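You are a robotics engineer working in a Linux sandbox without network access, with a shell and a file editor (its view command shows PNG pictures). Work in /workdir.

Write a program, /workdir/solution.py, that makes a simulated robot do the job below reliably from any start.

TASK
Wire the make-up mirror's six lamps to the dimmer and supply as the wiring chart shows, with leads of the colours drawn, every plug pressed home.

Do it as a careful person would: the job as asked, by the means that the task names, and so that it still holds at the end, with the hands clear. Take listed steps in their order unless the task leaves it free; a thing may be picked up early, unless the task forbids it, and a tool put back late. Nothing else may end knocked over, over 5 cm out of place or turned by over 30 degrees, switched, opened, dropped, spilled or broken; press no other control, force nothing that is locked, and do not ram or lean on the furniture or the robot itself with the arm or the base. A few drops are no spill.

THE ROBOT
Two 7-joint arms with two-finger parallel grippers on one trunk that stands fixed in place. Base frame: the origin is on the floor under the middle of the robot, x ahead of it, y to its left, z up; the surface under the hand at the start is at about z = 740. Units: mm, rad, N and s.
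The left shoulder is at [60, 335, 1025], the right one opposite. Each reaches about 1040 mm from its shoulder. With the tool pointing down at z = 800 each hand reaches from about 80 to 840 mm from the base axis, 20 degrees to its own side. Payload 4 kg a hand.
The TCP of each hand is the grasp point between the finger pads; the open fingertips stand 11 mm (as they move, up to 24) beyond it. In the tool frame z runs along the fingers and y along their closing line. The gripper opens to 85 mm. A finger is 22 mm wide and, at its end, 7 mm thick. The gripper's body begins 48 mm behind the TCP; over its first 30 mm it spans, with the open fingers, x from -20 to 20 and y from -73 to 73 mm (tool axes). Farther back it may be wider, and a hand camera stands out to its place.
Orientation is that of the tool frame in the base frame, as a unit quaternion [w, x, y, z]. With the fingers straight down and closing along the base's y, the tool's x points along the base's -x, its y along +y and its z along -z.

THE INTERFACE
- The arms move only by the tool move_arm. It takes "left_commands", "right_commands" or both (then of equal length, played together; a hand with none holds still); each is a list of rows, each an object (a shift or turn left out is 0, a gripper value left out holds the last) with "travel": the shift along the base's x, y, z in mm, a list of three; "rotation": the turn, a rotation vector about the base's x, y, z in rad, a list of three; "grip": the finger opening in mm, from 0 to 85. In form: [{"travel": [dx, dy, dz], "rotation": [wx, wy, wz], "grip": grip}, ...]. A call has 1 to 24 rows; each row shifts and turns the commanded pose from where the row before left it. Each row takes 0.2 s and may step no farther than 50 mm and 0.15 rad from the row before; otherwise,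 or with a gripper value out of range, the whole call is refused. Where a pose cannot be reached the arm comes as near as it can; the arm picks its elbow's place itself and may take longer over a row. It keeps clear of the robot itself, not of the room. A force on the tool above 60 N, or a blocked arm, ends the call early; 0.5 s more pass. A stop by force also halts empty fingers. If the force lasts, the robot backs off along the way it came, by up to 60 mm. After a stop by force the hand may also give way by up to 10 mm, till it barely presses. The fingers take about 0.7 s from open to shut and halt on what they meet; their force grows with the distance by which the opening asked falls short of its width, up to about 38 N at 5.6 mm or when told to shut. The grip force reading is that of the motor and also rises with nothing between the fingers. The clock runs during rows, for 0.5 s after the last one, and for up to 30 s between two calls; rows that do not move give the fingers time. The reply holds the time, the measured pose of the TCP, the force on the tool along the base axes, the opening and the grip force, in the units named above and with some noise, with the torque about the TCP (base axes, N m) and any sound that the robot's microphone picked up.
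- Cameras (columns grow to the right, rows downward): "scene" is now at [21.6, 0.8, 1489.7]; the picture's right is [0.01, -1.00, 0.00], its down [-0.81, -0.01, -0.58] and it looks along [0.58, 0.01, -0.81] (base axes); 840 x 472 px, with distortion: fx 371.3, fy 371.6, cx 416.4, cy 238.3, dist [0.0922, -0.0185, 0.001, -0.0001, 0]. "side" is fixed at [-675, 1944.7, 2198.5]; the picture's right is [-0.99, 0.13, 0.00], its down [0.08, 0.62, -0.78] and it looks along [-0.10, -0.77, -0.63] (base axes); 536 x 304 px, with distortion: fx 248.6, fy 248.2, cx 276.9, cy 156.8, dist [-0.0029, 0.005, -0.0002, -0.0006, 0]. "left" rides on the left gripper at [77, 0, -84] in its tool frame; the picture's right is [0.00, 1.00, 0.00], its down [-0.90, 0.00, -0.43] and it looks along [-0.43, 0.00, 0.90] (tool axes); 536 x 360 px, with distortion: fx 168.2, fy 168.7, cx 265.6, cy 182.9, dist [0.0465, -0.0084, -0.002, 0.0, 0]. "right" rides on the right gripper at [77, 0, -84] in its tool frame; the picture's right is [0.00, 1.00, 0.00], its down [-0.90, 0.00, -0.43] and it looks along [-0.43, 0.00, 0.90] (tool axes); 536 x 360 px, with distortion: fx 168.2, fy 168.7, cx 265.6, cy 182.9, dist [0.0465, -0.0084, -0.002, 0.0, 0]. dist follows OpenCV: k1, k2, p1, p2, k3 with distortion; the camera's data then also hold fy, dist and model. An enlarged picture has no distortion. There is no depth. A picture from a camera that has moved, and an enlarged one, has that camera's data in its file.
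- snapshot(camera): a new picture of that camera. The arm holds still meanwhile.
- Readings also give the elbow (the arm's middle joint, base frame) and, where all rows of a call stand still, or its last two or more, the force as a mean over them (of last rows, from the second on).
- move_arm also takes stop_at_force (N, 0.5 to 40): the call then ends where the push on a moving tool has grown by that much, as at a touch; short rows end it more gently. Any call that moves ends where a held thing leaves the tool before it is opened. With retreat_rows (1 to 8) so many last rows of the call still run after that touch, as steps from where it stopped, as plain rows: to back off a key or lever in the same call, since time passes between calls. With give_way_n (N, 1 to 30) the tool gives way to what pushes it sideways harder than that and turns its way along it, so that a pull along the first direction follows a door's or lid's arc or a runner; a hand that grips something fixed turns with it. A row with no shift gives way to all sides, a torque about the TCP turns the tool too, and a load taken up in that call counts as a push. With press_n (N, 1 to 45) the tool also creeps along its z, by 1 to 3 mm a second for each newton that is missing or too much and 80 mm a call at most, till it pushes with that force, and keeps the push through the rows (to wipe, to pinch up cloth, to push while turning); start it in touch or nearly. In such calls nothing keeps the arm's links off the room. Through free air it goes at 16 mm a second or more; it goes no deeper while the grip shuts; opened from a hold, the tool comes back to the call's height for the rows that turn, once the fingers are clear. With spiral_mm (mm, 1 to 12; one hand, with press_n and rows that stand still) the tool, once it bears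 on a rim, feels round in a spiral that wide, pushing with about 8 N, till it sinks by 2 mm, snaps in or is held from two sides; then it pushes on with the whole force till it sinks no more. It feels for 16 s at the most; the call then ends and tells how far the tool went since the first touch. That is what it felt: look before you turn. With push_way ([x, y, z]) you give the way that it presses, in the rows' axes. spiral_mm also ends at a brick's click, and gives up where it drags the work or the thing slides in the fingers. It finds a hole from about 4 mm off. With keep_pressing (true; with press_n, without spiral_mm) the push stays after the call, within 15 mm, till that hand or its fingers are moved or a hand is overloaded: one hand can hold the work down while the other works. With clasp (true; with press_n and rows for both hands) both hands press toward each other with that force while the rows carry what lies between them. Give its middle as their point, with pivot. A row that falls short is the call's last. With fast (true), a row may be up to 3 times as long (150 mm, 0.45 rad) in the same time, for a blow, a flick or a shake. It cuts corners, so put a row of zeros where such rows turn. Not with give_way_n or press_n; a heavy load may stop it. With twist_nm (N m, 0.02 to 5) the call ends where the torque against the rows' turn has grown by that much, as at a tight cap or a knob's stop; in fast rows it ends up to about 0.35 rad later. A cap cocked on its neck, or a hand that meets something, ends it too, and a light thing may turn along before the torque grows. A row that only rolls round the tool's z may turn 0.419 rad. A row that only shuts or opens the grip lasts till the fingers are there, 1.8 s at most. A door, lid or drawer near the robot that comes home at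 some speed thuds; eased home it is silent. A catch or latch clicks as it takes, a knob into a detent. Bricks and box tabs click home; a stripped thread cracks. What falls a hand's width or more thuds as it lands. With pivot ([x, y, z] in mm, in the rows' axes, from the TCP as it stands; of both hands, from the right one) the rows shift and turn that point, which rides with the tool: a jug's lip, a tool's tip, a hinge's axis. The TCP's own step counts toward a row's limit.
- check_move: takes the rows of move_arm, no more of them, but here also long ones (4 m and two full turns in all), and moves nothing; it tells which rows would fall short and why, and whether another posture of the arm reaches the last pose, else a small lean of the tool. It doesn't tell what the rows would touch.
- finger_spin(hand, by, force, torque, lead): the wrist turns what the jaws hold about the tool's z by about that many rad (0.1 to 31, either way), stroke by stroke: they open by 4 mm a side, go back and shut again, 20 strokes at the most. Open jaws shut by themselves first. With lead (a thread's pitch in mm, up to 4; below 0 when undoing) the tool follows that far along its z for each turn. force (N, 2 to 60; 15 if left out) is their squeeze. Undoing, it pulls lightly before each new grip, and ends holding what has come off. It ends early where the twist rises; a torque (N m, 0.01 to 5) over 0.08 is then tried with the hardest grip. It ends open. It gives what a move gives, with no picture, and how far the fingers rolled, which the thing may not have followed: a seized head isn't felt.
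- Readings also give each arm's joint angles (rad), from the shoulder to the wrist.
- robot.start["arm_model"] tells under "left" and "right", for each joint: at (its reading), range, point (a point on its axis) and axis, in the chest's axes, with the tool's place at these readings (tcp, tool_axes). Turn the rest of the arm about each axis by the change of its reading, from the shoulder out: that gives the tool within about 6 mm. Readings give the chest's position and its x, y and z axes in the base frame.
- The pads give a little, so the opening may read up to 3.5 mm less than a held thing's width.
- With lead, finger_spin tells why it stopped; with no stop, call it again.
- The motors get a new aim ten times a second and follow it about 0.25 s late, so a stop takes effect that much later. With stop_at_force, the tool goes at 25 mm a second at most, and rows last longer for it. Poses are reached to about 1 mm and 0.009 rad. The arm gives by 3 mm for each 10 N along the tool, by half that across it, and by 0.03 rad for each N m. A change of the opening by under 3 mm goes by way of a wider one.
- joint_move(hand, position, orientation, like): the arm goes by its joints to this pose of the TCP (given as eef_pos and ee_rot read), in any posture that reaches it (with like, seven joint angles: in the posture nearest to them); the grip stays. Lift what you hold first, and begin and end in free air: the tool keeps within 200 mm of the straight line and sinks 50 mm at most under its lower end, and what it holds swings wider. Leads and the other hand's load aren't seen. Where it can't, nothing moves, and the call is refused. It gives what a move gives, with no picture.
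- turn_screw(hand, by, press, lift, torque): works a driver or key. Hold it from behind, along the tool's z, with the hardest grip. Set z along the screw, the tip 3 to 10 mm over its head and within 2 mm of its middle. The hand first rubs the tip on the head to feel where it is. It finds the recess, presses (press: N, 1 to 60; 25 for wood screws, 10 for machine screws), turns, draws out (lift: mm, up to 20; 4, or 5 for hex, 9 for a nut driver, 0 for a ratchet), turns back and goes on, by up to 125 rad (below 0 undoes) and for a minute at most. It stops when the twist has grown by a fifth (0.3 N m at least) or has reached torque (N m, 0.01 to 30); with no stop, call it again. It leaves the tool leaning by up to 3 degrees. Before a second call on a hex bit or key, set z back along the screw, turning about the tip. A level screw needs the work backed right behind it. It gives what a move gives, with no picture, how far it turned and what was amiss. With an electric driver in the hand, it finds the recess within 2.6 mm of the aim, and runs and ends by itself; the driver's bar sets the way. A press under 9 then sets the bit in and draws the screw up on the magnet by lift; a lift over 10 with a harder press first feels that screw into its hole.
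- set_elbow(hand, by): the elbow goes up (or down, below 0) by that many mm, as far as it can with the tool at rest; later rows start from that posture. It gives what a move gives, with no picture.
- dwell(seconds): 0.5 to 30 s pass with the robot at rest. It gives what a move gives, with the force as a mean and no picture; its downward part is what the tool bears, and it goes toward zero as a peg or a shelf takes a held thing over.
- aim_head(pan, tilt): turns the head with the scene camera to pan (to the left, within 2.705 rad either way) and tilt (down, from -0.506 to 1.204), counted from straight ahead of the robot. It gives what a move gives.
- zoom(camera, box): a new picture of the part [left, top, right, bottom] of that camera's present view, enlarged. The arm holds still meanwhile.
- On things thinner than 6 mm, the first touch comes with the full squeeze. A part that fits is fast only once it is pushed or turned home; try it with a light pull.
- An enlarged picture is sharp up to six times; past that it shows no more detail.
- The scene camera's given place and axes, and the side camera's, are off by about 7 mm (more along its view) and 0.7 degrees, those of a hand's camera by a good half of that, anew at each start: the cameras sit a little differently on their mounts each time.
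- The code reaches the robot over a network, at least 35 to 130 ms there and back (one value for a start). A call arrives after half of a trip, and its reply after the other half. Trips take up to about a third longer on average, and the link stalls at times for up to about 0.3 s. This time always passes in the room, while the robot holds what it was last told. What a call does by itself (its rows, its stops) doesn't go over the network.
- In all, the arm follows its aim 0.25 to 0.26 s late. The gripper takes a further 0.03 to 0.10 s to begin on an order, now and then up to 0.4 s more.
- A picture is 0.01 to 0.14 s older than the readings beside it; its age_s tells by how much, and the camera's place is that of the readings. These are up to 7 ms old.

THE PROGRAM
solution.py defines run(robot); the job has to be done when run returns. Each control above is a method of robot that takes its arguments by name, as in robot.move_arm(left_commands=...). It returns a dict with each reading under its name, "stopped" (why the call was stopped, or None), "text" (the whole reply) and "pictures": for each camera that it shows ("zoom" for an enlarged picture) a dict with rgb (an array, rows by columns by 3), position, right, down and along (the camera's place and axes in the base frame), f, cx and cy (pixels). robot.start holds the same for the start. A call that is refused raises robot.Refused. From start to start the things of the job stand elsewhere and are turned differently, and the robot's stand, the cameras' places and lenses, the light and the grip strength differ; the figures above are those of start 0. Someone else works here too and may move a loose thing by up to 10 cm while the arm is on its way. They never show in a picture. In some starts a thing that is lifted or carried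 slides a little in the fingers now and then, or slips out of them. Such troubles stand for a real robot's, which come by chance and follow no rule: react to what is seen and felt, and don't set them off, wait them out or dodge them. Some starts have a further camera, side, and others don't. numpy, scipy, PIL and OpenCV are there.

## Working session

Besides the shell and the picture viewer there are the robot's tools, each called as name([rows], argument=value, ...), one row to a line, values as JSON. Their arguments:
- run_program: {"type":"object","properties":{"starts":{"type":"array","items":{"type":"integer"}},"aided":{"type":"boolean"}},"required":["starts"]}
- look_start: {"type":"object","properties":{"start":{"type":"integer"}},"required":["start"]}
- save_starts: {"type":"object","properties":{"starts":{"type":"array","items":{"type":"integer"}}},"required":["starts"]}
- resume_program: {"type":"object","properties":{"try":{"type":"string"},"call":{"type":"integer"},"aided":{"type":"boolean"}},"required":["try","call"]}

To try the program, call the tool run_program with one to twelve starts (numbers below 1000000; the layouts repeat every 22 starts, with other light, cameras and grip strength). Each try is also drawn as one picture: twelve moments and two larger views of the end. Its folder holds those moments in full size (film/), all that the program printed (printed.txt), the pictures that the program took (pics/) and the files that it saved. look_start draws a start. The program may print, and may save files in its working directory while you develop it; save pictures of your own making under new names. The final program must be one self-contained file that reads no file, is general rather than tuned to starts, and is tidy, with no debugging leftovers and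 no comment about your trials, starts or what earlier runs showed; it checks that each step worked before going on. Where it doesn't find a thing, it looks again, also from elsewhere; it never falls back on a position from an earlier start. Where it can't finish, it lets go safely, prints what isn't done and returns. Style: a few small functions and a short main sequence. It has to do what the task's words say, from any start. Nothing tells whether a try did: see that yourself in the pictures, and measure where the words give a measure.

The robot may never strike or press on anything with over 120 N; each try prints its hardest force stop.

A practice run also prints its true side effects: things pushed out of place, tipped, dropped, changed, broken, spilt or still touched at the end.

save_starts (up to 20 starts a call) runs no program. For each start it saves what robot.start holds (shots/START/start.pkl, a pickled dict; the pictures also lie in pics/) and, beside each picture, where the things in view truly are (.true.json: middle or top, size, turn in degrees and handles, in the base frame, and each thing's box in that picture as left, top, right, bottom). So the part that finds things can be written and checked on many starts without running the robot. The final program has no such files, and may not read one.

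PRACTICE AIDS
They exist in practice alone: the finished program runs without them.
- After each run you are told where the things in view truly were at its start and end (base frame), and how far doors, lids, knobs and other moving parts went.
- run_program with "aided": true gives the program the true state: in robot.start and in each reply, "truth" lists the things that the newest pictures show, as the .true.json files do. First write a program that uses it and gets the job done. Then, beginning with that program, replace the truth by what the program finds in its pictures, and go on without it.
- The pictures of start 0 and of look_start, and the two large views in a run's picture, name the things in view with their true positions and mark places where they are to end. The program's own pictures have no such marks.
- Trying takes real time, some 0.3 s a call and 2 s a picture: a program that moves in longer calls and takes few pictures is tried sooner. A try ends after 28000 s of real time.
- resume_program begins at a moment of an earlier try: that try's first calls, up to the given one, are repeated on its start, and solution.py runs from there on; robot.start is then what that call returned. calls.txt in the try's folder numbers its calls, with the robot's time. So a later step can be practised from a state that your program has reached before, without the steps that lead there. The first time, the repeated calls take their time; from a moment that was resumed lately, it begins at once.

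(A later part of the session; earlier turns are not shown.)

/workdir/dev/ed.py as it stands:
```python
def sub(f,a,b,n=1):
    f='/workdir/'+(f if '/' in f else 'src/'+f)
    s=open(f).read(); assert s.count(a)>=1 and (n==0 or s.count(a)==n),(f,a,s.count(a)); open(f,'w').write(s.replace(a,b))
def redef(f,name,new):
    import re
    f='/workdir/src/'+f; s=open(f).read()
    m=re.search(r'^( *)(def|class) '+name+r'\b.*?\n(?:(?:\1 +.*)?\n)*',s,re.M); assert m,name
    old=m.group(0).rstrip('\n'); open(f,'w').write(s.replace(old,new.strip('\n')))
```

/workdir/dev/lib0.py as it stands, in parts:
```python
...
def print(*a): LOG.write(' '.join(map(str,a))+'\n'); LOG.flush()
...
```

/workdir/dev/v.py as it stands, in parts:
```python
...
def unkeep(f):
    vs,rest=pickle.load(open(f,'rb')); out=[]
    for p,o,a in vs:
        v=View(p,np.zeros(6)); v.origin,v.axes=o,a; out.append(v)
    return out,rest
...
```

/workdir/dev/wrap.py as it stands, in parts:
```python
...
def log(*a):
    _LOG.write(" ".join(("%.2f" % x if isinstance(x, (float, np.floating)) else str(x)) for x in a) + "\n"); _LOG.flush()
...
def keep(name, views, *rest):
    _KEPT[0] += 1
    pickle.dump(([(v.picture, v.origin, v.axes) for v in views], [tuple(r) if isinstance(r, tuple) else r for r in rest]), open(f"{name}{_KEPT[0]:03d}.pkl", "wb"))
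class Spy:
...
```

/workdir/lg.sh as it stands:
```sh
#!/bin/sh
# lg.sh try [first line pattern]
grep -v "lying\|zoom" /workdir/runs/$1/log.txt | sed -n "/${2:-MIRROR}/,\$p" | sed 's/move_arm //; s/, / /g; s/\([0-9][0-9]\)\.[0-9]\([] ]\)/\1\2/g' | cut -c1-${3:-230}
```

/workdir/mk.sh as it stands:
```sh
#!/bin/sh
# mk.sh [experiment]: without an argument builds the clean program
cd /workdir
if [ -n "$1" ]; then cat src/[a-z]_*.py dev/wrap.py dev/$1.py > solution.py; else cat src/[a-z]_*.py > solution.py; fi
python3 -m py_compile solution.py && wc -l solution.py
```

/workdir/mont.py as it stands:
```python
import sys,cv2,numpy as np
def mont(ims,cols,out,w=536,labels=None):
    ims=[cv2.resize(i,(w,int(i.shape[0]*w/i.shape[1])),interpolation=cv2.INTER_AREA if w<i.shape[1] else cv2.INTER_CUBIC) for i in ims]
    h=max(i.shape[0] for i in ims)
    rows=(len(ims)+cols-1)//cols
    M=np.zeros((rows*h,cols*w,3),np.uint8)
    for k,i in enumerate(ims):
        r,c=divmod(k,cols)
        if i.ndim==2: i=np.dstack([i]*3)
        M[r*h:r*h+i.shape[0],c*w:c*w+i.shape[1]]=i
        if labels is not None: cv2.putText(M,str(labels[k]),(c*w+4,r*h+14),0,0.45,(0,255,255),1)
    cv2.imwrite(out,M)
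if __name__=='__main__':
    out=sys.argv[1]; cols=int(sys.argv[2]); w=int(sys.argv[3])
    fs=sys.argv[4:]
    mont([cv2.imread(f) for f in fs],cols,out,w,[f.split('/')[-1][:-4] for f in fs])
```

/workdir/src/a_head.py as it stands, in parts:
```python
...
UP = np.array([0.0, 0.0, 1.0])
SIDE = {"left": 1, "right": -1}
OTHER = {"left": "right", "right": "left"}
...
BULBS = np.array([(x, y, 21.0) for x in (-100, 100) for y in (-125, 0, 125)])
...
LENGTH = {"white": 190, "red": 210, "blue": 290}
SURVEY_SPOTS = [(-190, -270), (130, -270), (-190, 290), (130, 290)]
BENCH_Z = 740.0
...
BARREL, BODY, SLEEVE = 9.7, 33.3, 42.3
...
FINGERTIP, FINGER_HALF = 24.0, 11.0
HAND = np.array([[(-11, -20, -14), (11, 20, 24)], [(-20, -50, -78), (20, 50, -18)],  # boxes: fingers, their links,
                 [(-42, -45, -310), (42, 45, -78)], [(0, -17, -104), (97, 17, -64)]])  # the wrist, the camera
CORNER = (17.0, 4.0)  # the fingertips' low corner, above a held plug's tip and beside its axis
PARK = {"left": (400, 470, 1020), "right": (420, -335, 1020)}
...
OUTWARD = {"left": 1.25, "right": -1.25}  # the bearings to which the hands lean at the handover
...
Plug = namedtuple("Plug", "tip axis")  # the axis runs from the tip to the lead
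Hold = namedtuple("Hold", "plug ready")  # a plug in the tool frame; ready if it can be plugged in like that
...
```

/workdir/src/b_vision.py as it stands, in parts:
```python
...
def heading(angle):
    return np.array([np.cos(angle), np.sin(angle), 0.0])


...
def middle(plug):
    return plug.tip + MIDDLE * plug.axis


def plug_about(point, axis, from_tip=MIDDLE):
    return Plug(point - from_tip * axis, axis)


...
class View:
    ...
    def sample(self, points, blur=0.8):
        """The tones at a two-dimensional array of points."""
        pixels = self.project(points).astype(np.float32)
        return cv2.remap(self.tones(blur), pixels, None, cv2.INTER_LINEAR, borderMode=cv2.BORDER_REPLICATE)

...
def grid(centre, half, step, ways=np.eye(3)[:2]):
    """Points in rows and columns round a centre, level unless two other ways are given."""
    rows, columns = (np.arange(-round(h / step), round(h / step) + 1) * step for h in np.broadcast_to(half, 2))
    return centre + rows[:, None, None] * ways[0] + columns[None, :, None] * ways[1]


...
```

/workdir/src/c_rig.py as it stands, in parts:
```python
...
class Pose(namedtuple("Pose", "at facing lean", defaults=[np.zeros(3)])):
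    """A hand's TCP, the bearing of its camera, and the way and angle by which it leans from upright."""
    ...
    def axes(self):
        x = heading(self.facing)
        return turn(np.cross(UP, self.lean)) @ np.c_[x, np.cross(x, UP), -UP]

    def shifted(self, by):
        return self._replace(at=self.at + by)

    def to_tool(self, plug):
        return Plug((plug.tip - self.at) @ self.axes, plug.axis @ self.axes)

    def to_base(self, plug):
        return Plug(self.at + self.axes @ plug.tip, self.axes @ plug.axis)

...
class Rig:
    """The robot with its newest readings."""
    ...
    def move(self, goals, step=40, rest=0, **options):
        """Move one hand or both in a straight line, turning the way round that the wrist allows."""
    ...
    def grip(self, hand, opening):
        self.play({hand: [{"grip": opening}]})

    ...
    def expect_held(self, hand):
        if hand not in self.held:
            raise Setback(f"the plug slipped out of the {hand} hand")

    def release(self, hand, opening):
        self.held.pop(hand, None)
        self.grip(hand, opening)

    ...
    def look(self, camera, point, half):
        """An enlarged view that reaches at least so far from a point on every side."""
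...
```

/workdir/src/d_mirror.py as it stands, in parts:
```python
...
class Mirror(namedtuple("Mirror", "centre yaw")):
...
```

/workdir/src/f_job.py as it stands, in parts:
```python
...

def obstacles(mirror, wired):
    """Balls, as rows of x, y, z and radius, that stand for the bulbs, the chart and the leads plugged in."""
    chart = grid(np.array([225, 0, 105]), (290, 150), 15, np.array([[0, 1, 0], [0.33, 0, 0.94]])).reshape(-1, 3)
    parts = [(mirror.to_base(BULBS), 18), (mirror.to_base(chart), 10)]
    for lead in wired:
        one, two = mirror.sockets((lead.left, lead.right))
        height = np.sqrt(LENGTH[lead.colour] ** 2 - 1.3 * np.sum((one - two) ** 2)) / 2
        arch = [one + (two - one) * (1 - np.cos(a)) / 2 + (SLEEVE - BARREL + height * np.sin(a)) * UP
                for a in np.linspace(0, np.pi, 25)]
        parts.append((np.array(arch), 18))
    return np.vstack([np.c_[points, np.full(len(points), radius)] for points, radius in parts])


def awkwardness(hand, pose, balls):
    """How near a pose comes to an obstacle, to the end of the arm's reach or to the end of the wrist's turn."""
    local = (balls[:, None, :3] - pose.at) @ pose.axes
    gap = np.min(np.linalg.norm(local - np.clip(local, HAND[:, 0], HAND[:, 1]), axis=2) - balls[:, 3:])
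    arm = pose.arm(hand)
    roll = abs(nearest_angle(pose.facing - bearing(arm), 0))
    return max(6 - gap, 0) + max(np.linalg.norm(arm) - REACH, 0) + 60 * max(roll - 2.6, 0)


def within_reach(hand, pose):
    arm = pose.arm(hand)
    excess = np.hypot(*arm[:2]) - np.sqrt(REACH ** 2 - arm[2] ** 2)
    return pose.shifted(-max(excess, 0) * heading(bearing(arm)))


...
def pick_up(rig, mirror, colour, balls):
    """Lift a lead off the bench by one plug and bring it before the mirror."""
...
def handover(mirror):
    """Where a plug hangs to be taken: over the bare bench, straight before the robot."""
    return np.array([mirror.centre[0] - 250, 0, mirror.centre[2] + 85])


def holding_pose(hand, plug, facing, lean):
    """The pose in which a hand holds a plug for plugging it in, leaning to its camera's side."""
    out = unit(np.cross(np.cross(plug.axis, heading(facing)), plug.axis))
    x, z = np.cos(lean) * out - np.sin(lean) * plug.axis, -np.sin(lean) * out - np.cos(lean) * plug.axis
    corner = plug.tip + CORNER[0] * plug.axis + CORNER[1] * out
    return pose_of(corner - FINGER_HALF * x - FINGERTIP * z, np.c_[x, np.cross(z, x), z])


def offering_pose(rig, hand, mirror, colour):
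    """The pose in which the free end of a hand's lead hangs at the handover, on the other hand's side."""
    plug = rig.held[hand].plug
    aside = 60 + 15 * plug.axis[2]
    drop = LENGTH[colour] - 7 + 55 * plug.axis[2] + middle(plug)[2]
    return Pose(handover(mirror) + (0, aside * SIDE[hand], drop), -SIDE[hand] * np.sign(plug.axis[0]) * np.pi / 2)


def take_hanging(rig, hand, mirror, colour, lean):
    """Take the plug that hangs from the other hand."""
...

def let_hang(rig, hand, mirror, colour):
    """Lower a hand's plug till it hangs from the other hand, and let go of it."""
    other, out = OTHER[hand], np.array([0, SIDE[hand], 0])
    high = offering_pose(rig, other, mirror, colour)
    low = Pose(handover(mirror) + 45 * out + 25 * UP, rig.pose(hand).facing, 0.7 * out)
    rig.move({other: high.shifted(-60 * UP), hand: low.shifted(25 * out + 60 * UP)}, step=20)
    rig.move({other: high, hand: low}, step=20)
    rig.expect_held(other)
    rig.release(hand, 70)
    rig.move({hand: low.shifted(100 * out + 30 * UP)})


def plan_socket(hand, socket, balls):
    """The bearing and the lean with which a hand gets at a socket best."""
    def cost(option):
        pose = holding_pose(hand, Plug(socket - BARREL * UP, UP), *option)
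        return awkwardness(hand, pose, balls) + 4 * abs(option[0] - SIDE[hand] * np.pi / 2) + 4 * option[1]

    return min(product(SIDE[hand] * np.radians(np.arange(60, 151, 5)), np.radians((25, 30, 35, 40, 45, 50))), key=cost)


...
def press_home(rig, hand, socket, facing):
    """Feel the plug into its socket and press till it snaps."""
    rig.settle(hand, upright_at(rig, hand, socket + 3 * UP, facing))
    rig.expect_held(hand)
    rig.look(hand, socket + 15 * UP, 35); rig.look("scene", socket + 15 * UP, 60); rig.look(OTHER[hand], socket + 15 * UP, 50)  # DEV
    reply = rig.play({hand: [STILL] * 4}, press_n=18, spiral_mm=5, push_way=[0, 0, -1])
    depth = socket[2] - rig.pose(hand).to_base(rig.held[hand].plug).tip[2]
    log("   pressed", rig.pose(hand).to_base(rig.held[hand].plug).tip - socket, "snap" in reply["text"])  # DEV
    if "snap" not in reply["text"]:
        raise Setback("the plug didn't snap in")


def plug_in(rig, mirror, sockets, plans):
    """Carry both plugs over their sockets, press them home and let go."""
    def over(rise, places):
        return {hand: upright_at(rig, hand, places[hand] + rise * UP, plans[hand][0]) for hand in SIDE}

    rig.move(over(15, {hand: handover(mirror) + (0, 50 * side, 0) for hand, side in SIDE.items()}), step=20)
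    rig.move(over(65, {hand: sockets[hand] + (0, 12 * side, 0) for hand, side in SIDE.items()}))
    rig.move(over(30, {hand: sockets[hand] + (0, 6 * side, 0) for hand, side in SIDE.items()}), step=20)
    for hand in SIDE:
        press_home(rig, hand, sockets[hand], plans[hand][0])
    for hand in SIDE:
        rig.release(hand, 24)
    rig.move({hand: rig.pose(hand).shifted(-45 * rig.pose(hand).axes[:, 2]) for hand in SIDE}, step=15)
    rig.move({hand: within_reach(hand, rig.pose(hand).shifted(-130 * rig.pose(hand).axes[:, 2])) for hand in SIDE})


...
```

View /workdir/v/a.png

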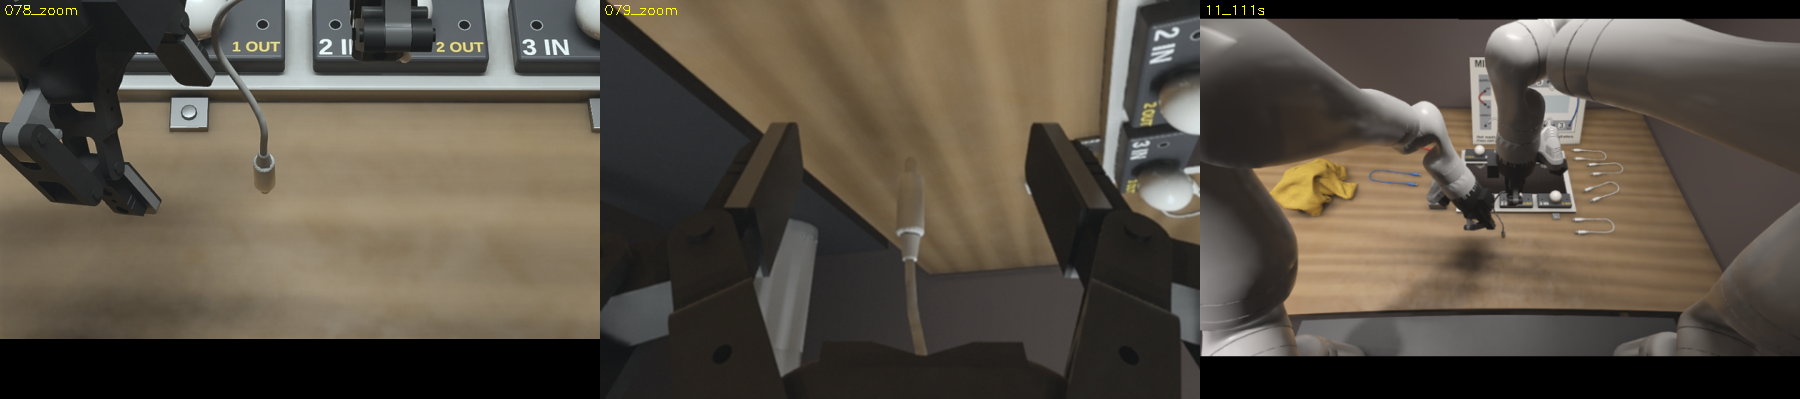

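```bash
cd /workdir && sed -n '52,57p' runs/013_start0/calls.txt | cut -c1-150; cat >> dev/wrap.py <<'E'
def resumed(robot, calib):
    rig = Rig(Spy(robot)); m, rig.mounts = pickle.loads(calib)
    return rig, Mirror(*m)
E
cat > dev/x3.py <<E
CAL = $(python3 -c "print(open('/workdir/runs/013_start0/cal.pkl','rb').read())")
def run(robot):
    rig, mirror = resumed(robot, CAL)
    spot = handover(mirror)
    p = plug_about(spot, UP)
    rig.held = {"left": Hold(plug_about(np.array([0,0,19.5]), np.array([1.,0,0])), False), "right": Hold(holding_pose("right", p, -1.25, np.radians(25)).to_tool(p), True)}
    def pic(): keep("side", [rig.look("scene", spot + 110*UP, 130)], p)
    pic()
    high = offering_pose(rig, "right", mirror, "white"); out = np.array([0,1.,0])
    rig.move({"right": high.shifted(-50*out), "left": Pose(high.at + 80*out - 10*UP, -np.pi/2, 0.4*out)}, step=20, rest=3); pic()
    way = np.cos(.4)*out - np.sin(.4)*UP
    rig.move({"left": rig.pose("left").shifted(50*way)}, step=10); pic()
    rig.move({"left": rig.pose("left").shifted(60*way)}, step=2.6, stop_at_force=2.5); pic()
    log("dist", np.linalg.norm(np.subtract(*[(lambda q: q.tip + SLEEVE*q.axis)(rig.pose(h).to_base(rig.held[h].plug)) for h in SIDE])))
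    rig.move({"left": rig.pose("left").shifted(-8*way)}, step=10)
    rig.release("left", 70)
    rig.move({"right": high, "left": rig.pose("left").shifted(60*out)}, rest=8); pic()
    pose = holding_pose("left", p, OUTWARD["left"], .44)
    rig.move({"left": pose.shifted(120 * heading(1.25))})
    rig.look("left", high.at, 90)
    rig.move({"right": high._replace(facing=-0.3)}, rest=8); pic()
    rig.move({"left": Pose(high.at + [30,90,-20], 1.25, 1.1*heading(1.25))}, rest=4)
    keep("grip", [rig.look("left", high.at + 40*UP, 90)], p, tuple(rig.pose("right")))
E
./mk.sh x3
```

```text
52 89.9 s move_arm
53 91.1 s move_arm
54 92.5 s move_arm
55 94.8 s move_arm
56 96.2 s move_arm
57 97.7 s move_arm
756 solution.py
```

resume_program(try="013_start0", call=54)

```text
start 0: the program ran to its end; ended at 122 s after 23 calls; force stops 0; side effects: ml white0 b is still touched; picture: runs/014_start0/film.png
truly, at the start (base frame, mm): red link lead middle [781.0, 303.0, 743.0]; red barrel plug middle [744.0, 236.0, 745.0], turned -17.0 degrees; red barrel plug middle [787.0, 227.0, 745.0], turned 176.0 degrees; blue link lead middle [613.0, 367.0, 742.0]; blue barrel plug middle [578.0, 278.0, 745.0], turned -8.0 degrees; blue barrel plug middle [622.0, 272.0, 745.0], turned 171.0 degrees; white link lead middle [412.0, 252.0, 743.0]; white barrel plug middle [361.0, 203.0, 745.0], turned -33.0 degrees; white barrel plug middle [399.0, 182.0, 745.0], turned 157.0 degrees; white link lead middle [421.0, -347.0, 743.0]; white barrel plug middle [395.0, -280.0, 745.0], turned 7.0 degrees; white barrel plug middle [439.0, -278.0, 745.0], turned 178.0 degrees; white link lead middle [564.0, -404.0, 743.0]; white barrel plug middle [518.0, -350.0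, 745.0], turned 27.0 degrees; white barrel plug middle [558.0, -333.0, 745.0], turned -162.0 degrees; white link lead middle [657.0, -440.0, 743.0]
truly, at the end (base frame, mm): red link lead middle [781.0, 303.0, 743.0]; red barrel plug middle [744.0, 236.0, 745.0], turned -17.0 degrees; red barrel plug middle [787.0, 227.0, 745.0], turned 176.0 degrees; blue link lead middle [613.0, 367.0, 742.0]; blue barrel plug middle [578.0, 278.0, 745.0], turned -8.0 degrees; blue barrel plug middle [622.0, 272.0, 745.0], turned 171.0 degrees; white link lead middle [309.0, -28.0, 951.0]; white barrel plug middle [306.0, -34.0, 839.0], turned -161.0 degrees; white barrel plug middle [355.0, -50.0, 989.0], turned -83.0 degrees; white link lead middle [421.0, -347.0, 743.0]; white barrel plug middle [395.0, -280.0, 745.0], turned 7.0 degrees; white barrel plug middle [439.0, -278.0, 745.0], turned 178.0 degrees; white link lead middle [564.0, -404.0, 743.0]; white barrel plug middle [518.0, -350.0, 745.0], turned 27.0 degrees; white barrel plug middle [558.0, -333.0, 745.0], turned -162.0 degrees; white link lead middle [657.0, -440.0, 743.0]
```

```bash
cd /workdir && ./lg.sh 014_start0 "# 5 " | head -12; cat > dev/t8.py <<'E'
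from v import *
ims=[]
for f in sorted(glob.glob(f'/workdir/runs/{sys.argv[1]}/side*.pkl')):
    (v,),rest=unkeep(f); c=middle(Plug(*rest[0]))+90*UP
    T=v.sample(grid(c,(150,160),.6,np.array([-UP,[0,-1,0]])),.4); ims.append(np.uint8(np.clip(np.exp(T)-20,0,255))[:,:,::-1])
for f in sorted(glob.glob(f'/workdir/runs/{sys.argv[1]}/grip*.pkl')):
    (v,),rest=unkeep(f); P=Pose(*rest[1]); print((v.origin-P.at)@P.axes)
    y=np.sign(((v.origin-P.at)@P.axes)[1])*15
    T=v.sample(grid(P.at+P.axes@[20,y,-45],(75,80),.3,np.array([P.axes[:,2],P.axes[:,0]])),.4); I=np.uint8(np.clip((T-3.2)*130,0,255))[:,:,::-1].copy()
    I[np.rint(np.arange(0,150,10)/.3).astype(int)[:,None],np.rint(np.arange(0,160,10)/.3).astype(int)]=(0,255,0); cv2.circle(I,(200,400),3,(0,0,255)); ims.append(I)
mont(ims,3,'/workdir/v/a.png',560)
E
python3 dev/t8.py 014_start0
```

```text
  # 5 aim_head t 95.30  
  # 6 snapshot {'camera': 'scene'}
  # 8 t 98.40 L [349 34 1004] F[-0.4 0.4 0.6] w10 q[0.8 0.2 0.3 1.9 -0.5 0.9 1.4] ey285 R [348 -98 1015] F[-0.4 -0.7 0.1] w10 q[0.7 0.2 0.1 1.8 -0.0 1.2 -2.2] ey-278  
  # 10 t 100.20 L [348 79 984] F[-1.0 0.0 0.1] w10 q[0.7 0.1 0.4 2.0 -0.5 0.9 1.5] ey297  
  # 12 t 104.80 L [349 118 967] F[-0.9 -1.4 0.3] w10 q[0.6 0.1 0.4 2.1 -0.6 0.9 1.7] ey301 {'stop_at_force': 2.5} ["stopped in row 19 (left hand): the force on the tool changed by as much as was asked; the commanded pose now lies 
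dist 192.92
  # 14 t 105.80 L [349 111 971] F[0.0 -0.5 0.9] w10 q[0.7 0.1 0.4 2.1 -0.6 0.9 1.6] ey301  
  # 15 t 107.20 L [349 111 971] F[0.1 0.4 -0.1] w69 q[0.7 0.1 0.4 2.1 -0.6 0.9 1.6] ey301  
  # 16 t 109.90 L [351 170 972] F[0.0 0.0 0.3] w69 q[0.5 0.1 0.4 2.1 -0.5 1.0 1.8] ey313 R [349 -45 1015] F[0.9 -0.4 -0.2] w10 q[0.8 0.3 0.1 1.7 -0.0 1.2 -2.3] ey-253  
  # 18 t 114.90 L [386 118 878] F[-0.6 0.0 -0.4] w69 q[0.8 0.5 0.8 2.0 -0.9 1.1 -0.7] ey182  
  # 20 t 119.30 R [349 -48 1011] F[0.2 0.1 -0.3] w10 q[0.6 0.3 -0.2 1.7 0.0 1.2 -1.1] ey-270  
  # 22 t 121.90 L [379 45 994] F[-0.1 0.1 0.9] w69 q[0.5 0.6 0.6 2.0 -1.2 1.6 -0.5] ey232  
[   1.51 -209.86   44.77]
```

View /workdir/v/a.png

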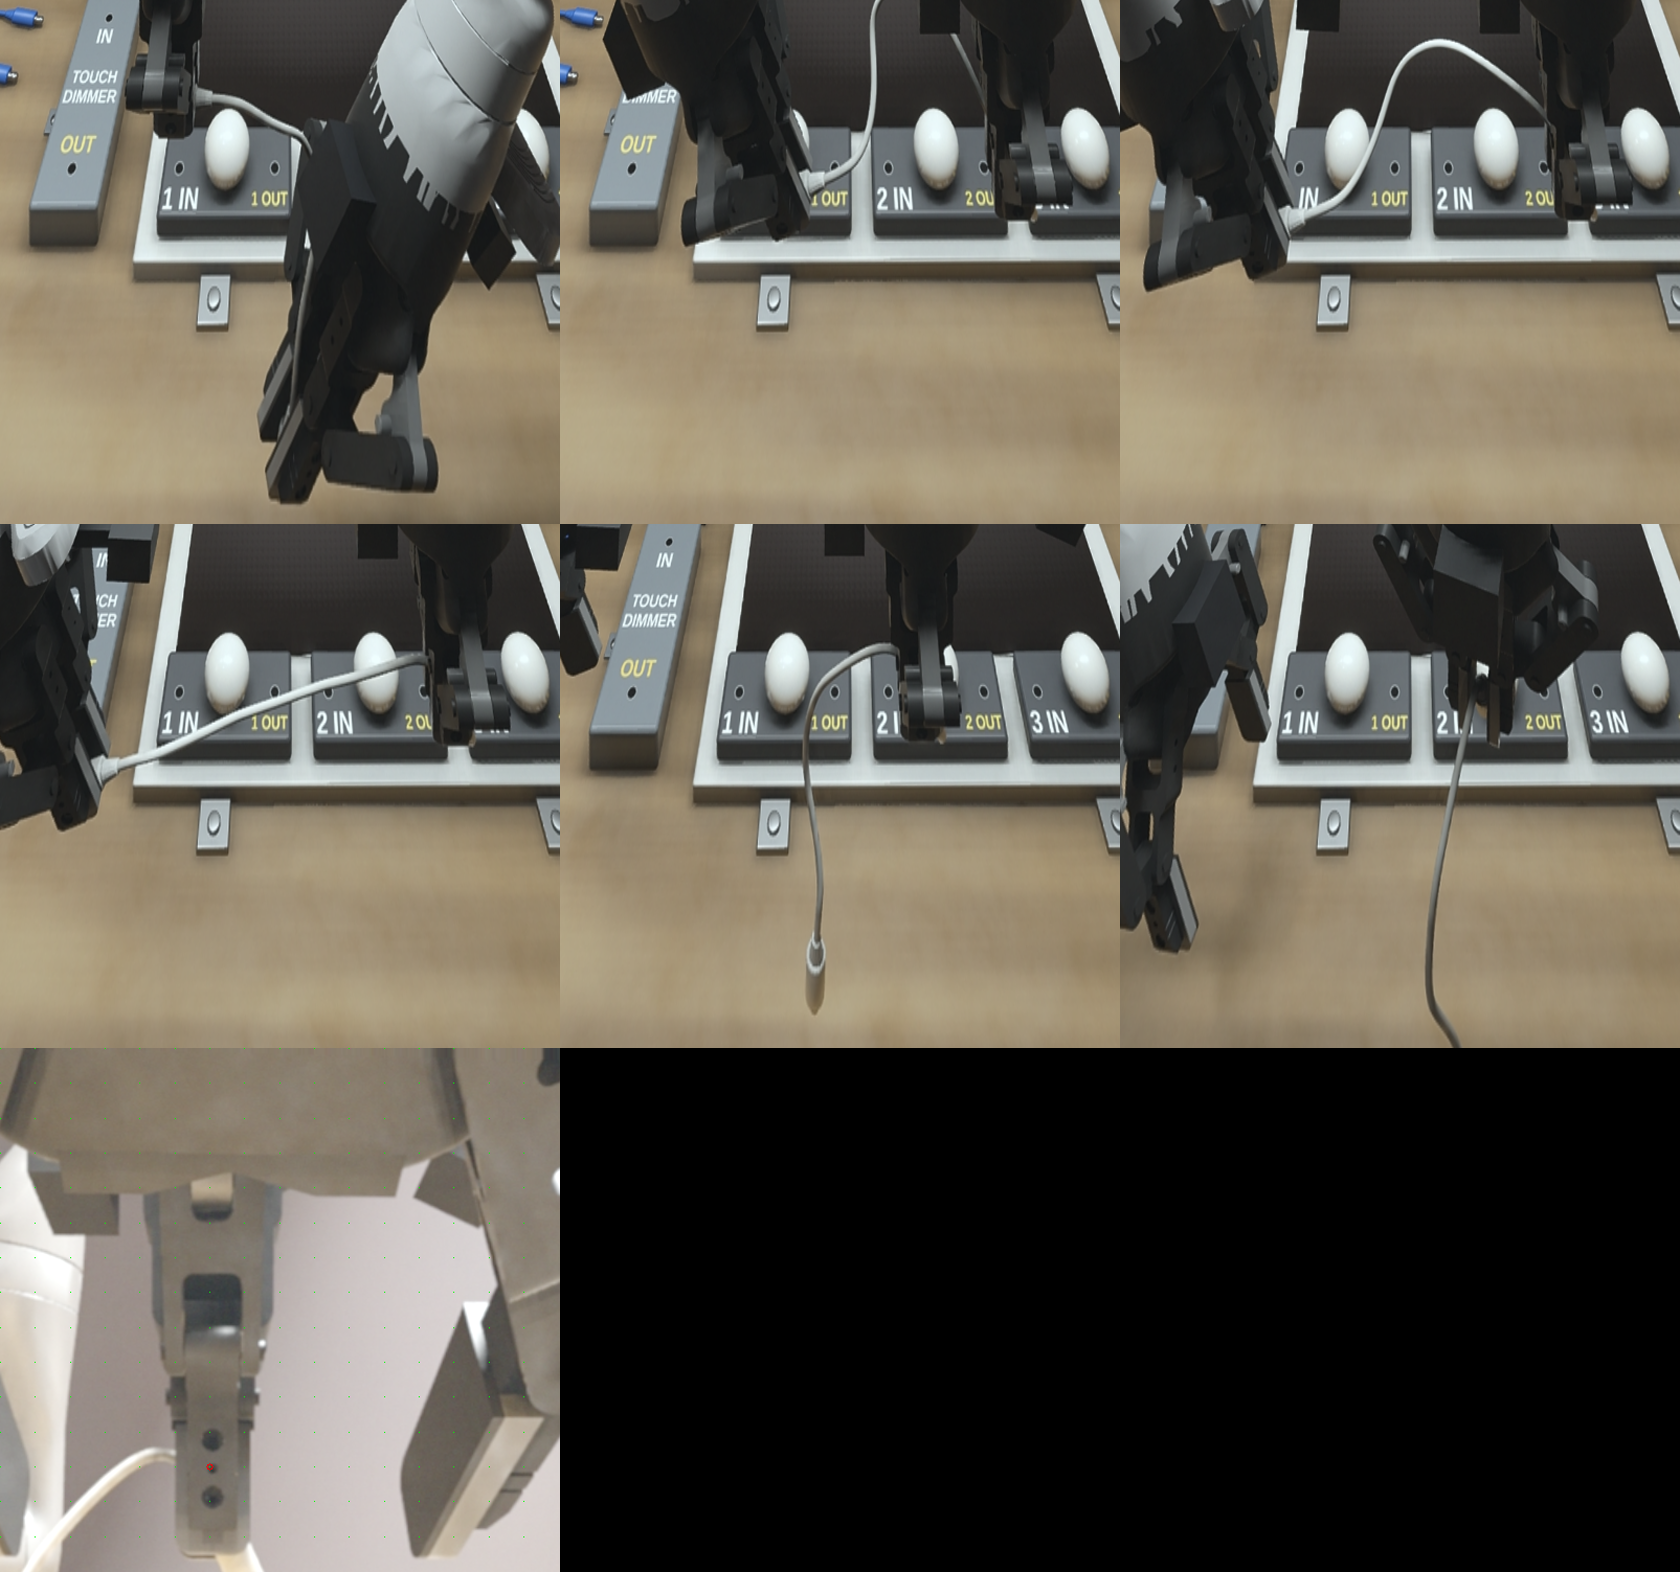

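```bash
cd /workdir/dev && python3 - <<'E'
from ed import *
redef('f_job.py','let_hang','''
def let_hang(rig, hand, mirror, colour):
    """Draw the lead out straight between the hands, as it keeps its bends, and let one hand's plug go."""
    other, out = OTHER[hand], np.array([0, SIDE[hand], 0])
    high = offering_pose(rig, other, mirror, colour).shifted((50 - LENGTH[colour] / 2) * out)
    far = high.to_base(rig.held[other].plug)
    pose = Pose(np.zeros(3), rig.pose(hand).facing, 0.5 * out)
    own = pose.to_base(rig.held[hand].plug)
    pose = pose.shifted(far.tip + SLEEVE * far.axis - own.tip - (SLEEVE + LENGTH[colour] - SLACK) * own.axis)
    rig.move({other: high.shifted(25 * out - 50 * UP), hand: pose.shifted(110 * UP - 10 * out)}, step=20)
    rig.move({other: high, hand: pose.shifted(15 * own.axis)}, step=20)
    rig.move({hand: pose}, step=4, stop_at_force=3)
    rig.expect_held(other)
    rig.release(hand, 70)
    rig.move({hand: pose.shifted(40 * out + 20 * UP)})
''')
sub('a_head.py','SURVEY_SPOTS','SLACK = 8\nSURVEY_SPOTS')
sub('a_head.py','[(-11, -20, -14), (11, 20, 24)], [(-20, -50, -78), (20, 50, -18)]','[(-11, -20, -34), (11, 20, 24)], [(-19, -50, -78), (19, 50, -34)]')
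sub('a_head.py','[(-42, -45, -310), (42, 45, -78)], [(0, -17, -104), (97, 17, -64)]','[(-38, -40, -310), (38, 40, -88)], [(60, -13, -101), (94, 13, -67)]')
sub('f_job.py','aside = 60 + 15 * plug.axis[2]','aside = 60 + 12 * plug.axis[2]')
sub('f_job.py','LENGTH[colour] - 7 + 55 * plug.axis[2]','LENGTH[colour] - 7 + 40 * plug.axis[2]')
E
cd .. && ./mk.sh x2
```

```text
746 solution.py
```

run_program(starts=[0], aided=true)

```text
start 0: the program crashed; ended at 144 s after 77 calls; force stops 0; side effects: ml white0 a is still touched; ml white0 b is still touched; ml white0 is still touched; picture: runs/015_start0/film.png
truly, at the start (base frame, mm): red link lead middle [781.0, 303.0, 743.0]; red barrel plug middle [744.0, 236.0, 745.0], turned -17.0 degrees; red barrel plug middle [787.0, 227.0, 745.0], turned 176.0 degrees; blue link lead middle [613.0, 367.0, 742.0]; blue barrel plug middle [578.0, 278.0, 745.0], turned -8.0 degrees; blue barrel plug middle [622.0, 272.0, 745.0], turned 171.0 degrees; white link lead middle [412.0, 252.0, 743.0]; white barrel plug middle [361.0, 203.0, 745.0], turned -33.0 degrees; white barrel plug middle [399.0, 182.0, 745.0], turned 157.0 degrees; white link lead middle [421.0, -347.0, 743.0]; white barrel plug middle [395.0, -280.0, 745.0], turned 7.0 degrees; white barrel plug middle [439.0, -278.0, 745.0], turned 178.0 degrees; white link lead middle [564.0, -404.0, 743.0]; white barrel plug middle [518.0, -350.0, 745.0], turned 27.0 degrees; white barrel plug middle [558.0, -333.0, 745.0], turned -162.0 degrees; white link lead middle [657.0, -440.0, 743.0]
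truly, at the end (base frame, mm): red link lead middle [781.0, 303.0, 743.0]; red barrel plug middle [744.0, 236.0, 745.0], turned -17.0 degrees; red barrel plug middle [787.0, 227.0, 745.0], turned 176.0 degrees; blue link lead middle [613.0, 367.0, 742.0]; blue barrel plug middle [578.0, 278.0, 745.0], turned -8.0 degrees; blue barrel plug middle [622.0, 272.0, 745.0], turned 171.0 degrees; white link lead middle [714.0, -131.0, 867.0]; white barrel plug middle [703.0, -131.0, 787.0], turned 164.0 degrees; white barrel plug middle [699.0, -173.0, 826.0], turned -142.0 degrees; white link lead middle [421.0, -347.0, 743.0]; white barrel plug middle [395.0, -280.0, 745.0], turned 7.0 degrees; white barrel plug middle [439.0, -278.0, 745.0], turned 178.0 degrees; white link lead middle [564.0, -404.0, 743.0]; white barrel plug middle [518.0, -350.0, 745.0], turned 27.0 degrees; white barrel plug middle [558.0, -333.0, 745.0], turned -162.0 degrees; white link lead middle [657.0, -440.0, 743.0]
Traceback (most recent call last):
  File "solution.py", line 745, in run
    wire(rig, mirror, CHART[i], CHART[:i])
    ~~~~^^^^^^^^^^^^^^^^^^^^^^^^^^^^^^^^^^
  File "solution.py", line 687, in wire
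    return plug_in(rig, mirror, sockets, plans)
  File "solution.py", line 664, in plug_in
    press_home(rig, hand, sockets[hand], plans[hand][0])
    ~~~~~~~~~~^^^^^^^^^^^^^^^^^^^^^^^^^^^^^^^^^^^^^^^^^^
  File "solution.py", line 652, in press_home
    raise Setback("the plug didn't snap in")
<run_path>.Setback: the plug didn't snap in
```

```bash
cd /workdir && ./lg.sh 015_start0 "# 55 " 520; python3 mont.py v/a.png 3 600 $(ls runs/015_start0/pics/*zoom.png | tail -5) $(ls runs/015_start0/film/* | tail -1)
```

```text
  # 55 t 97.60 L [349 83 953] F[-0.1 0.5 0.5] w10 q[0.8 0.2 0.5 2.1 -0.8 0.9 1.8] ey281 R [348 -95 1027] F[0.9 -0.1 -0.3] w10 q[1.1 0.2 0.4 1.7 -0.1 1.2 -2.2] ey-264  
  # 56 t 99.10 L [347 94 944] F[0.4 0.0 0.5] w10 q[0.7 0.2 0.5 2.2 -0.8 0.8 1.9] ey279 {'stop_at_force': 3} 
  # 57 t 100.50 L [347 95 944] F[-0.7 -0.2 0.1] w70 q[0.7 0.2 0.5 2.2 -0.8 0.8 1.9] ey279  
  # 58 t 101.70 L [347 136 965] F[0.2 -0.3 -0.8] w70 q[0.6 0.1 0.6 2.2 -0.7 0.9 1.9] ey301  
  # 59 t 102.60 L [347 135 964] F[-0.3 0.5 0.1] w70 q[0.6 0.1 0.5 2.2 -0.7 0.9 1.9] ey301  
  # 60 t 107.50 L [389 121 911] F[0.7 -0.2 0.1] w70 q[0.8 0.5 0.9 2.0 -1.0 1.3 -0.6] ey176 R [349 -48 1026] F[0.7 0.3 -0.3] w10 q[1.1 0.3 0.4 1.6 -0.1 1.3 -2.2] ey-234  
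  # 61 t 109.50 L [369 57 879] F[0.9 0.1 0.2] w70 q[0.9 0.6 0.9 2.1 -1.1 1.2 -0.7] ey143  
   hanging [-3.11 -6.04  4.85] [-0.11  0.2   0.97] 0.72 0.61 gap 0.09
  # 64 t 112.00 L [349 2.6 884] F[0.1 0.1 0.3] w70 q[0.9 0.6 0.8 2.1 -1.3 1.2 -0.6] ey138  
  # 65 t 113.30 L [349 3.9 883] F[1.1 -0.1 -0.1] w70 q[0.9 0.6 0.8 2.1 -1.3 1.2 -0.6] ey138  
  # 66 t 114.60 L [349 2.8 884] F[0.8 0.3 1.3] w70 q[0.9 0.6 0.8 2.1 -1.3 1.2 -0.6] ey138  
  # 67 t 116.20 L [349 3.1 884] F[-1.1 0.7 -0.8] w11 q[0.9 0.6 0.8 2.1 -1.3 1.2 -0.6] ey134  
  # 68 t 118.00 L [348 56 917] F[-0.5 0.7 -0.4] w11 q[1.1 0.4 1.0 2.2 -1.1 1.0 -1.0] ey188 R [349 -53 917] F[0.0 -0.3 0.6] w10 q[0.7 0.3 0.3 2.1 -0.8 0.7 -1.4] ey-264  
  # 69 t 121.20 L [699 -101 883] F[-0.2 0.6 0.2] w11 q[0.6 1.2 0.8 0.6 -1.2 1.4 -1.7] ey120 R [698 -177 880] F[-0.5 0.0 1.3] w10 q[0.2 1.0 0.3 1.0 -0.7 1.3 -1.3] ey-280  
  # 70 t 123.00 L [699 -105 847] F[0.3 -0.4 0.2] w11 q[0.6 1.2 0.8 0.6 -1.2 1.4 -1.7] ey112 R [699 -175 847] F[-0.2 -0.6 0.3] w10 q[0.2 1.0 0.3 1.0 -0.7 1.3 -1.3] ey-277  
  # 71 t 124.50 L [699 -113 822] F[-0.5 -0.7 2.9] w11 q[0.6 1.3 0.8 0.6 -1.3 1.4 -1.7] ey105  
  # 72 t 125.70 L [699 -113 822] F[-0.8 -0.4 3.4] w11 q[0.6 1.3 0.8 0.6 -1.3 1.3 -1.7] ey104  
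  # 73 t 127.00 L [699 -112 822] F[-0.9 -0.8 5.3] w11 q[0.6 1.3 0.8 0.6 -1.3 1.3 -1.7] ey104  
  # 77 t 143.60 L [703 -115 811] F[0.4 0.4 1.7] w10 q[0.6 1.3 0.7 0.6 -1.3 1.3 -1.6] ey110 {'press_n': 18} ['the left tool went since the first touch: [3.7 -2.7 -10]' 'stopped in row 4 (left hand): it sank and bears again or is held from two sides; the commanded pose is now the measured one']
   pressed [ 3.96 -3.61 -6.37] False
```

View /workdir/v/a.png

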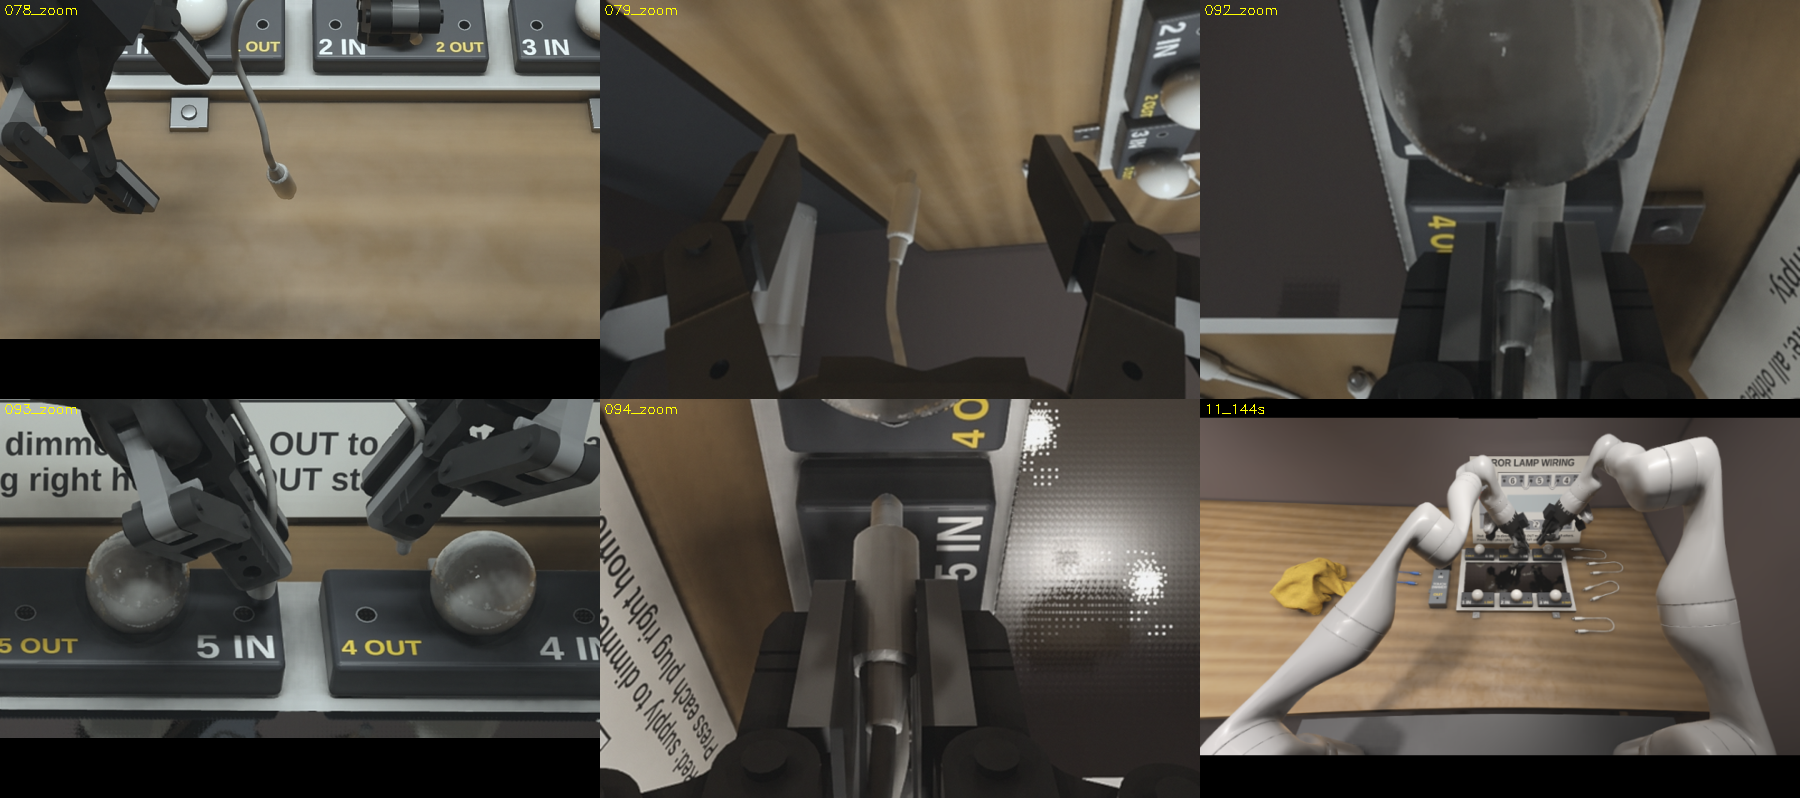

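```bash
cd /workdir/dev && python3 - <<'E'
from ed import *
sub('a_head.py','CORNER = (17.0, 4.0)','CORNER = (18.0, 2.5)')
sub('f_job.py','np.radians((25, 30, 35, 40, 45, 50))','np.radians((33, 37, 41, 45, 50))')
redef('f_job.py','obstacles','''
def obstacles(mirror, wired):
    """Balls that stand for the bulbs, the chart and the leads plugged in: rows of x, y, z, radius and hardness."""
    chart = grid(np.array([225, 0, 105]), (290, 150), 15, np.array([[0, 1, 0], [0.33, 0, 0.94]])).reshape(-1, 3)
    parts = [(mirror.to_base(BULBS), 18, 1), (mirror.to_base(chart), 10, 1)]
    for lead in wired:
        one, two = ends = mirror.sockets((lead.left, lead.right)) + (SLEEVE - BARREL) * UP
        height = np.sqrt(LENGTH[lead.colour] ** 2 - 1.3 * np.sum((one - two) ** 2)) / 2
        arch = [one + (two - one) * (1 - np.cos(a)) / 2 + height * np.sin(a) * UP for a in np.linspace(0, np.pi, 25)]
        parts += [(ends, 10, 1), (arch, 15, 0.15)]
    return np.array([(*point, radius, hardness) for points, radius, hardness in parts for point in points])
''')
sub('f_job.py','''    gap = np.min(np.linalg.norm(local - np.clip(local, HAND[:, 0], HAND[:, 1]), axis=2) - balls[:, 3:])
''','''    gaps = np.linalg.norm(local - np.clip(local, HAND[:, 0], HAND[:, 1]), axis=2) - balls[:, 3:4]
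    crowding = (np.maximum(6 - gaps, 0) * balls[:, 4:]).max(0).sum()
''')
sub('f_job.py','max(6 - gap, 0) +','crowding +')
redef('f_job.py','wire','''
def back_off(rig, mirror):
    """After a setback: open the hands that hold no plug, and draw both up and back to the handover."""
    for hand in SIDE:
        if hand not in rig.held and rig.state[hand + "_grip_width"] < 20:
            rig.grip(hand, 24)
    low = {hand: rig.pose(hand) for hand in SIDE if rig.pose(hand).at[2] < handover(mirror)[2] + 20}
    if low:
        rig.move({hand: pose.shifted(20 * UP) for hand, pose in low.items()}, step=5)
        rig.move({hand: within_reach(hand, pose.shifted(90 * UP)) for hand, pose in low.items()})
    if rig.held:
        rig.move({hand: Pose(handover(mirror) + (0, side * (55 if hand in rig.held else 130), 90), OUTWARD[hand],
                             0.55 * heading(OUTWARD[hand])) for hand, side in SIDE.items()})


def wire(rig, mirror, lead, wired):
    """Get a lead's plugs into the two hands, ready for plugging in, and plug them in."""
    balls = obstacles(mirror, wired)
    sockets = dict(zip(SIDE, mirror.sockets((lead.left, lead.right))))
    plans = {hand: plan_socket(hand, sockets[hand], balls) for hand in SIDE}
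    log("LEAD", lead, {h: np.degrees(p) for h, p in plans.items()})  # DEV
    for _ in range(12):
        empty = [hand for hand in SIDE if hand not in rig.held]
        unready = [hand for hand in rig.held if not rig.held[hand].ready]
        try:
            if not rig.held:
                pick_up(rig, mirror, lead.colour, balls)
            elif empty:
                take_hanging(rig, empty[0], mirror, lead.colour, plans[empty[0]][1])
            elif unready:
                let_hang(rig, unready[0], mirror, lead.colour)
            else:
                plug_in(rig, mirror, sockets, plans)
                return True
        except Setback as setback:
            log("SETBACK", setback)  # DEV
            back_off(rig, mirror)
    return False
''')
sub('f_job.py','''    rig.look(hand, socket + 15 * UP, 35); rig.look("scene", socket + 15 * UP, 60); rig.look(OTHER[hand], socket + 15 * UP, 50)  # DEV
''','')
sub('f_job.py','''    for hand in SIDE:
        press_home(''','''    for hand in SIDE:
        _p = rig.pose(hand).to_base(rig.held[hand].plug); keep("held", [rig.look(hand, middle(_p), 35)], _p, tuple(rig.pose(hand)), true_error(rig, hand))  # DEV
        press_home(''')
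sub('f_job.py','''    for hand in SIDE:
        rig.release(hand, 24)
''','''    rig.look("scene", sockets["left"] + 40 * UP, 110)  # DEV
    for hand in SIDE:
        rig.release(hand, 24)
''')
open('wrap.py','a').write('''
def true_error(rig, hand):
    pose = rig.pose(hand); p = pose.to_base(rig.held[hand].plug); c = p.tip + 21 * p.axis
    T = [t for t in rig.robot.truth or [] if "plug" in t["name"] and np.linalg.norm(np.array(t["centre"]) - c) < 25]
    if T:
        tilt = np.degrees(np.arccos(abs(p.axis[2])))
        return np.r_[(np.array(T[0]["centre"]) - c) @ pose.axes, min(T[0].get("tilt", 0), 180 - T[0].get("tilt", 0)) - tilt]
_call, _ERR = Rig.call, {}
def _spy_call(rig, control, **kw):
    r = _call(rig, control, **kw)
    for hand in SIDE:
        if hand not in rig.held: _ERR.pop(hand, None); continue
        e = true_error(rig, hand)
        if e is not None and (hand not in _ERR or np.linalg.norm((e - _ERR[hand]) * (1, 1, 1, .4)) > 1.9):
            log("   INHAND" if hand not in _ERR else "   SLID", hand, e.round(1), "t", r["time"]); _ERR[hand] = e
    return r
Rig.call = _spy_call
''')
E
cd .. && ./mk.sh x2
```

```text
784 solution.py
```

run_program(starts=[0], aided=true)

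```text
start 0: the program ran to its end; ended at 240 s after 141 calls; force stops 0; side effects: none; picture: runs/016_start0/film.png
truly, at the start (base frame, mm): red link lead middle [781.0, 303.0, 743.0]; red barrel plug middle [744.0, 236.0, 745.0], turned -17.0 degrees; red barrel plug middle [787.0, 227.0, 745.0], turned 176.0 degrees; blue link lead middle [613.0, 367.0, 742.0]; blue barrel plug middle [578.0, 278.0, 745.0], turned -8.0 degrees; blue barrel plug middle [622.0, 272.0, 745.0], turned 171.0 degrees; white link lead middle [412.0, 252.0, 743.0]; white barrel plug middle [361.0, 203.0, 745.0], turned -33.0 degrees; white barrel plug middle [399.0, 182.0, 745.0], turned 157.0 degrees; white link lead middle [421.0, -347.0, 743.0]; white barrel plug middle [395.0, -280.0, 745.0], turned 7.0 degrees; white barrel plug middle [439.0, -278.0, 745.0], turned 178.0 degrees; white link lead middle [564.0, -404.0, 743.0]; white barrel plug middle [518.0, -350.0, 745.0], turned 27.0 degrees; white barrel plug middle [558.0, -333.0, 745.0], turned -162.0 degrees; white link lead middle [657.0, -440.0, 743.0]
truly, at the end (base frame, mm): red link lead middle [781.0, 303.0, 743.0]; red barrel plug middle [744.0, 236.0, 745.0], turned -17.0 degrees; red barrel plug middle [787.0, 227.0, 745.0], turned 176.0 degrees; blue link lead middle [613.0, 367.0, 742.0]; blue barrel plug middle [578.0, 278.0, 745.0], turned -8.0 degrees; blue barrel plug middle [622.0, 272.0, 745.0], turned 171.0 degrees; white link lead middle [713.0, -134.0, 849.0]; white barrel plug middle [698.0, -120.0, 786.0], turned 162.0 degrees; white barrel plug middle [698.0, -165.0, 786.0], turned -135.0 degrees; white link lead middle [712.0, -23.0, 851.0]; white barrel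 plug middle [698.0, -41.0, 786.0], turned -149.0 degrees; white barrel plug middle [698.0, 6.0, 786.0], turned 146.0 degrees; white link lead middle [564.0, -404.0, 743.0]; white barrel plug middle [518.0, -350.0, 745.0], turned 27.0 degrees; white barrel plug middle [558.0, -333.0, 745.0], turned -162.0 degrees; white link lead middle [657.0, -440.0, 743.0]
```

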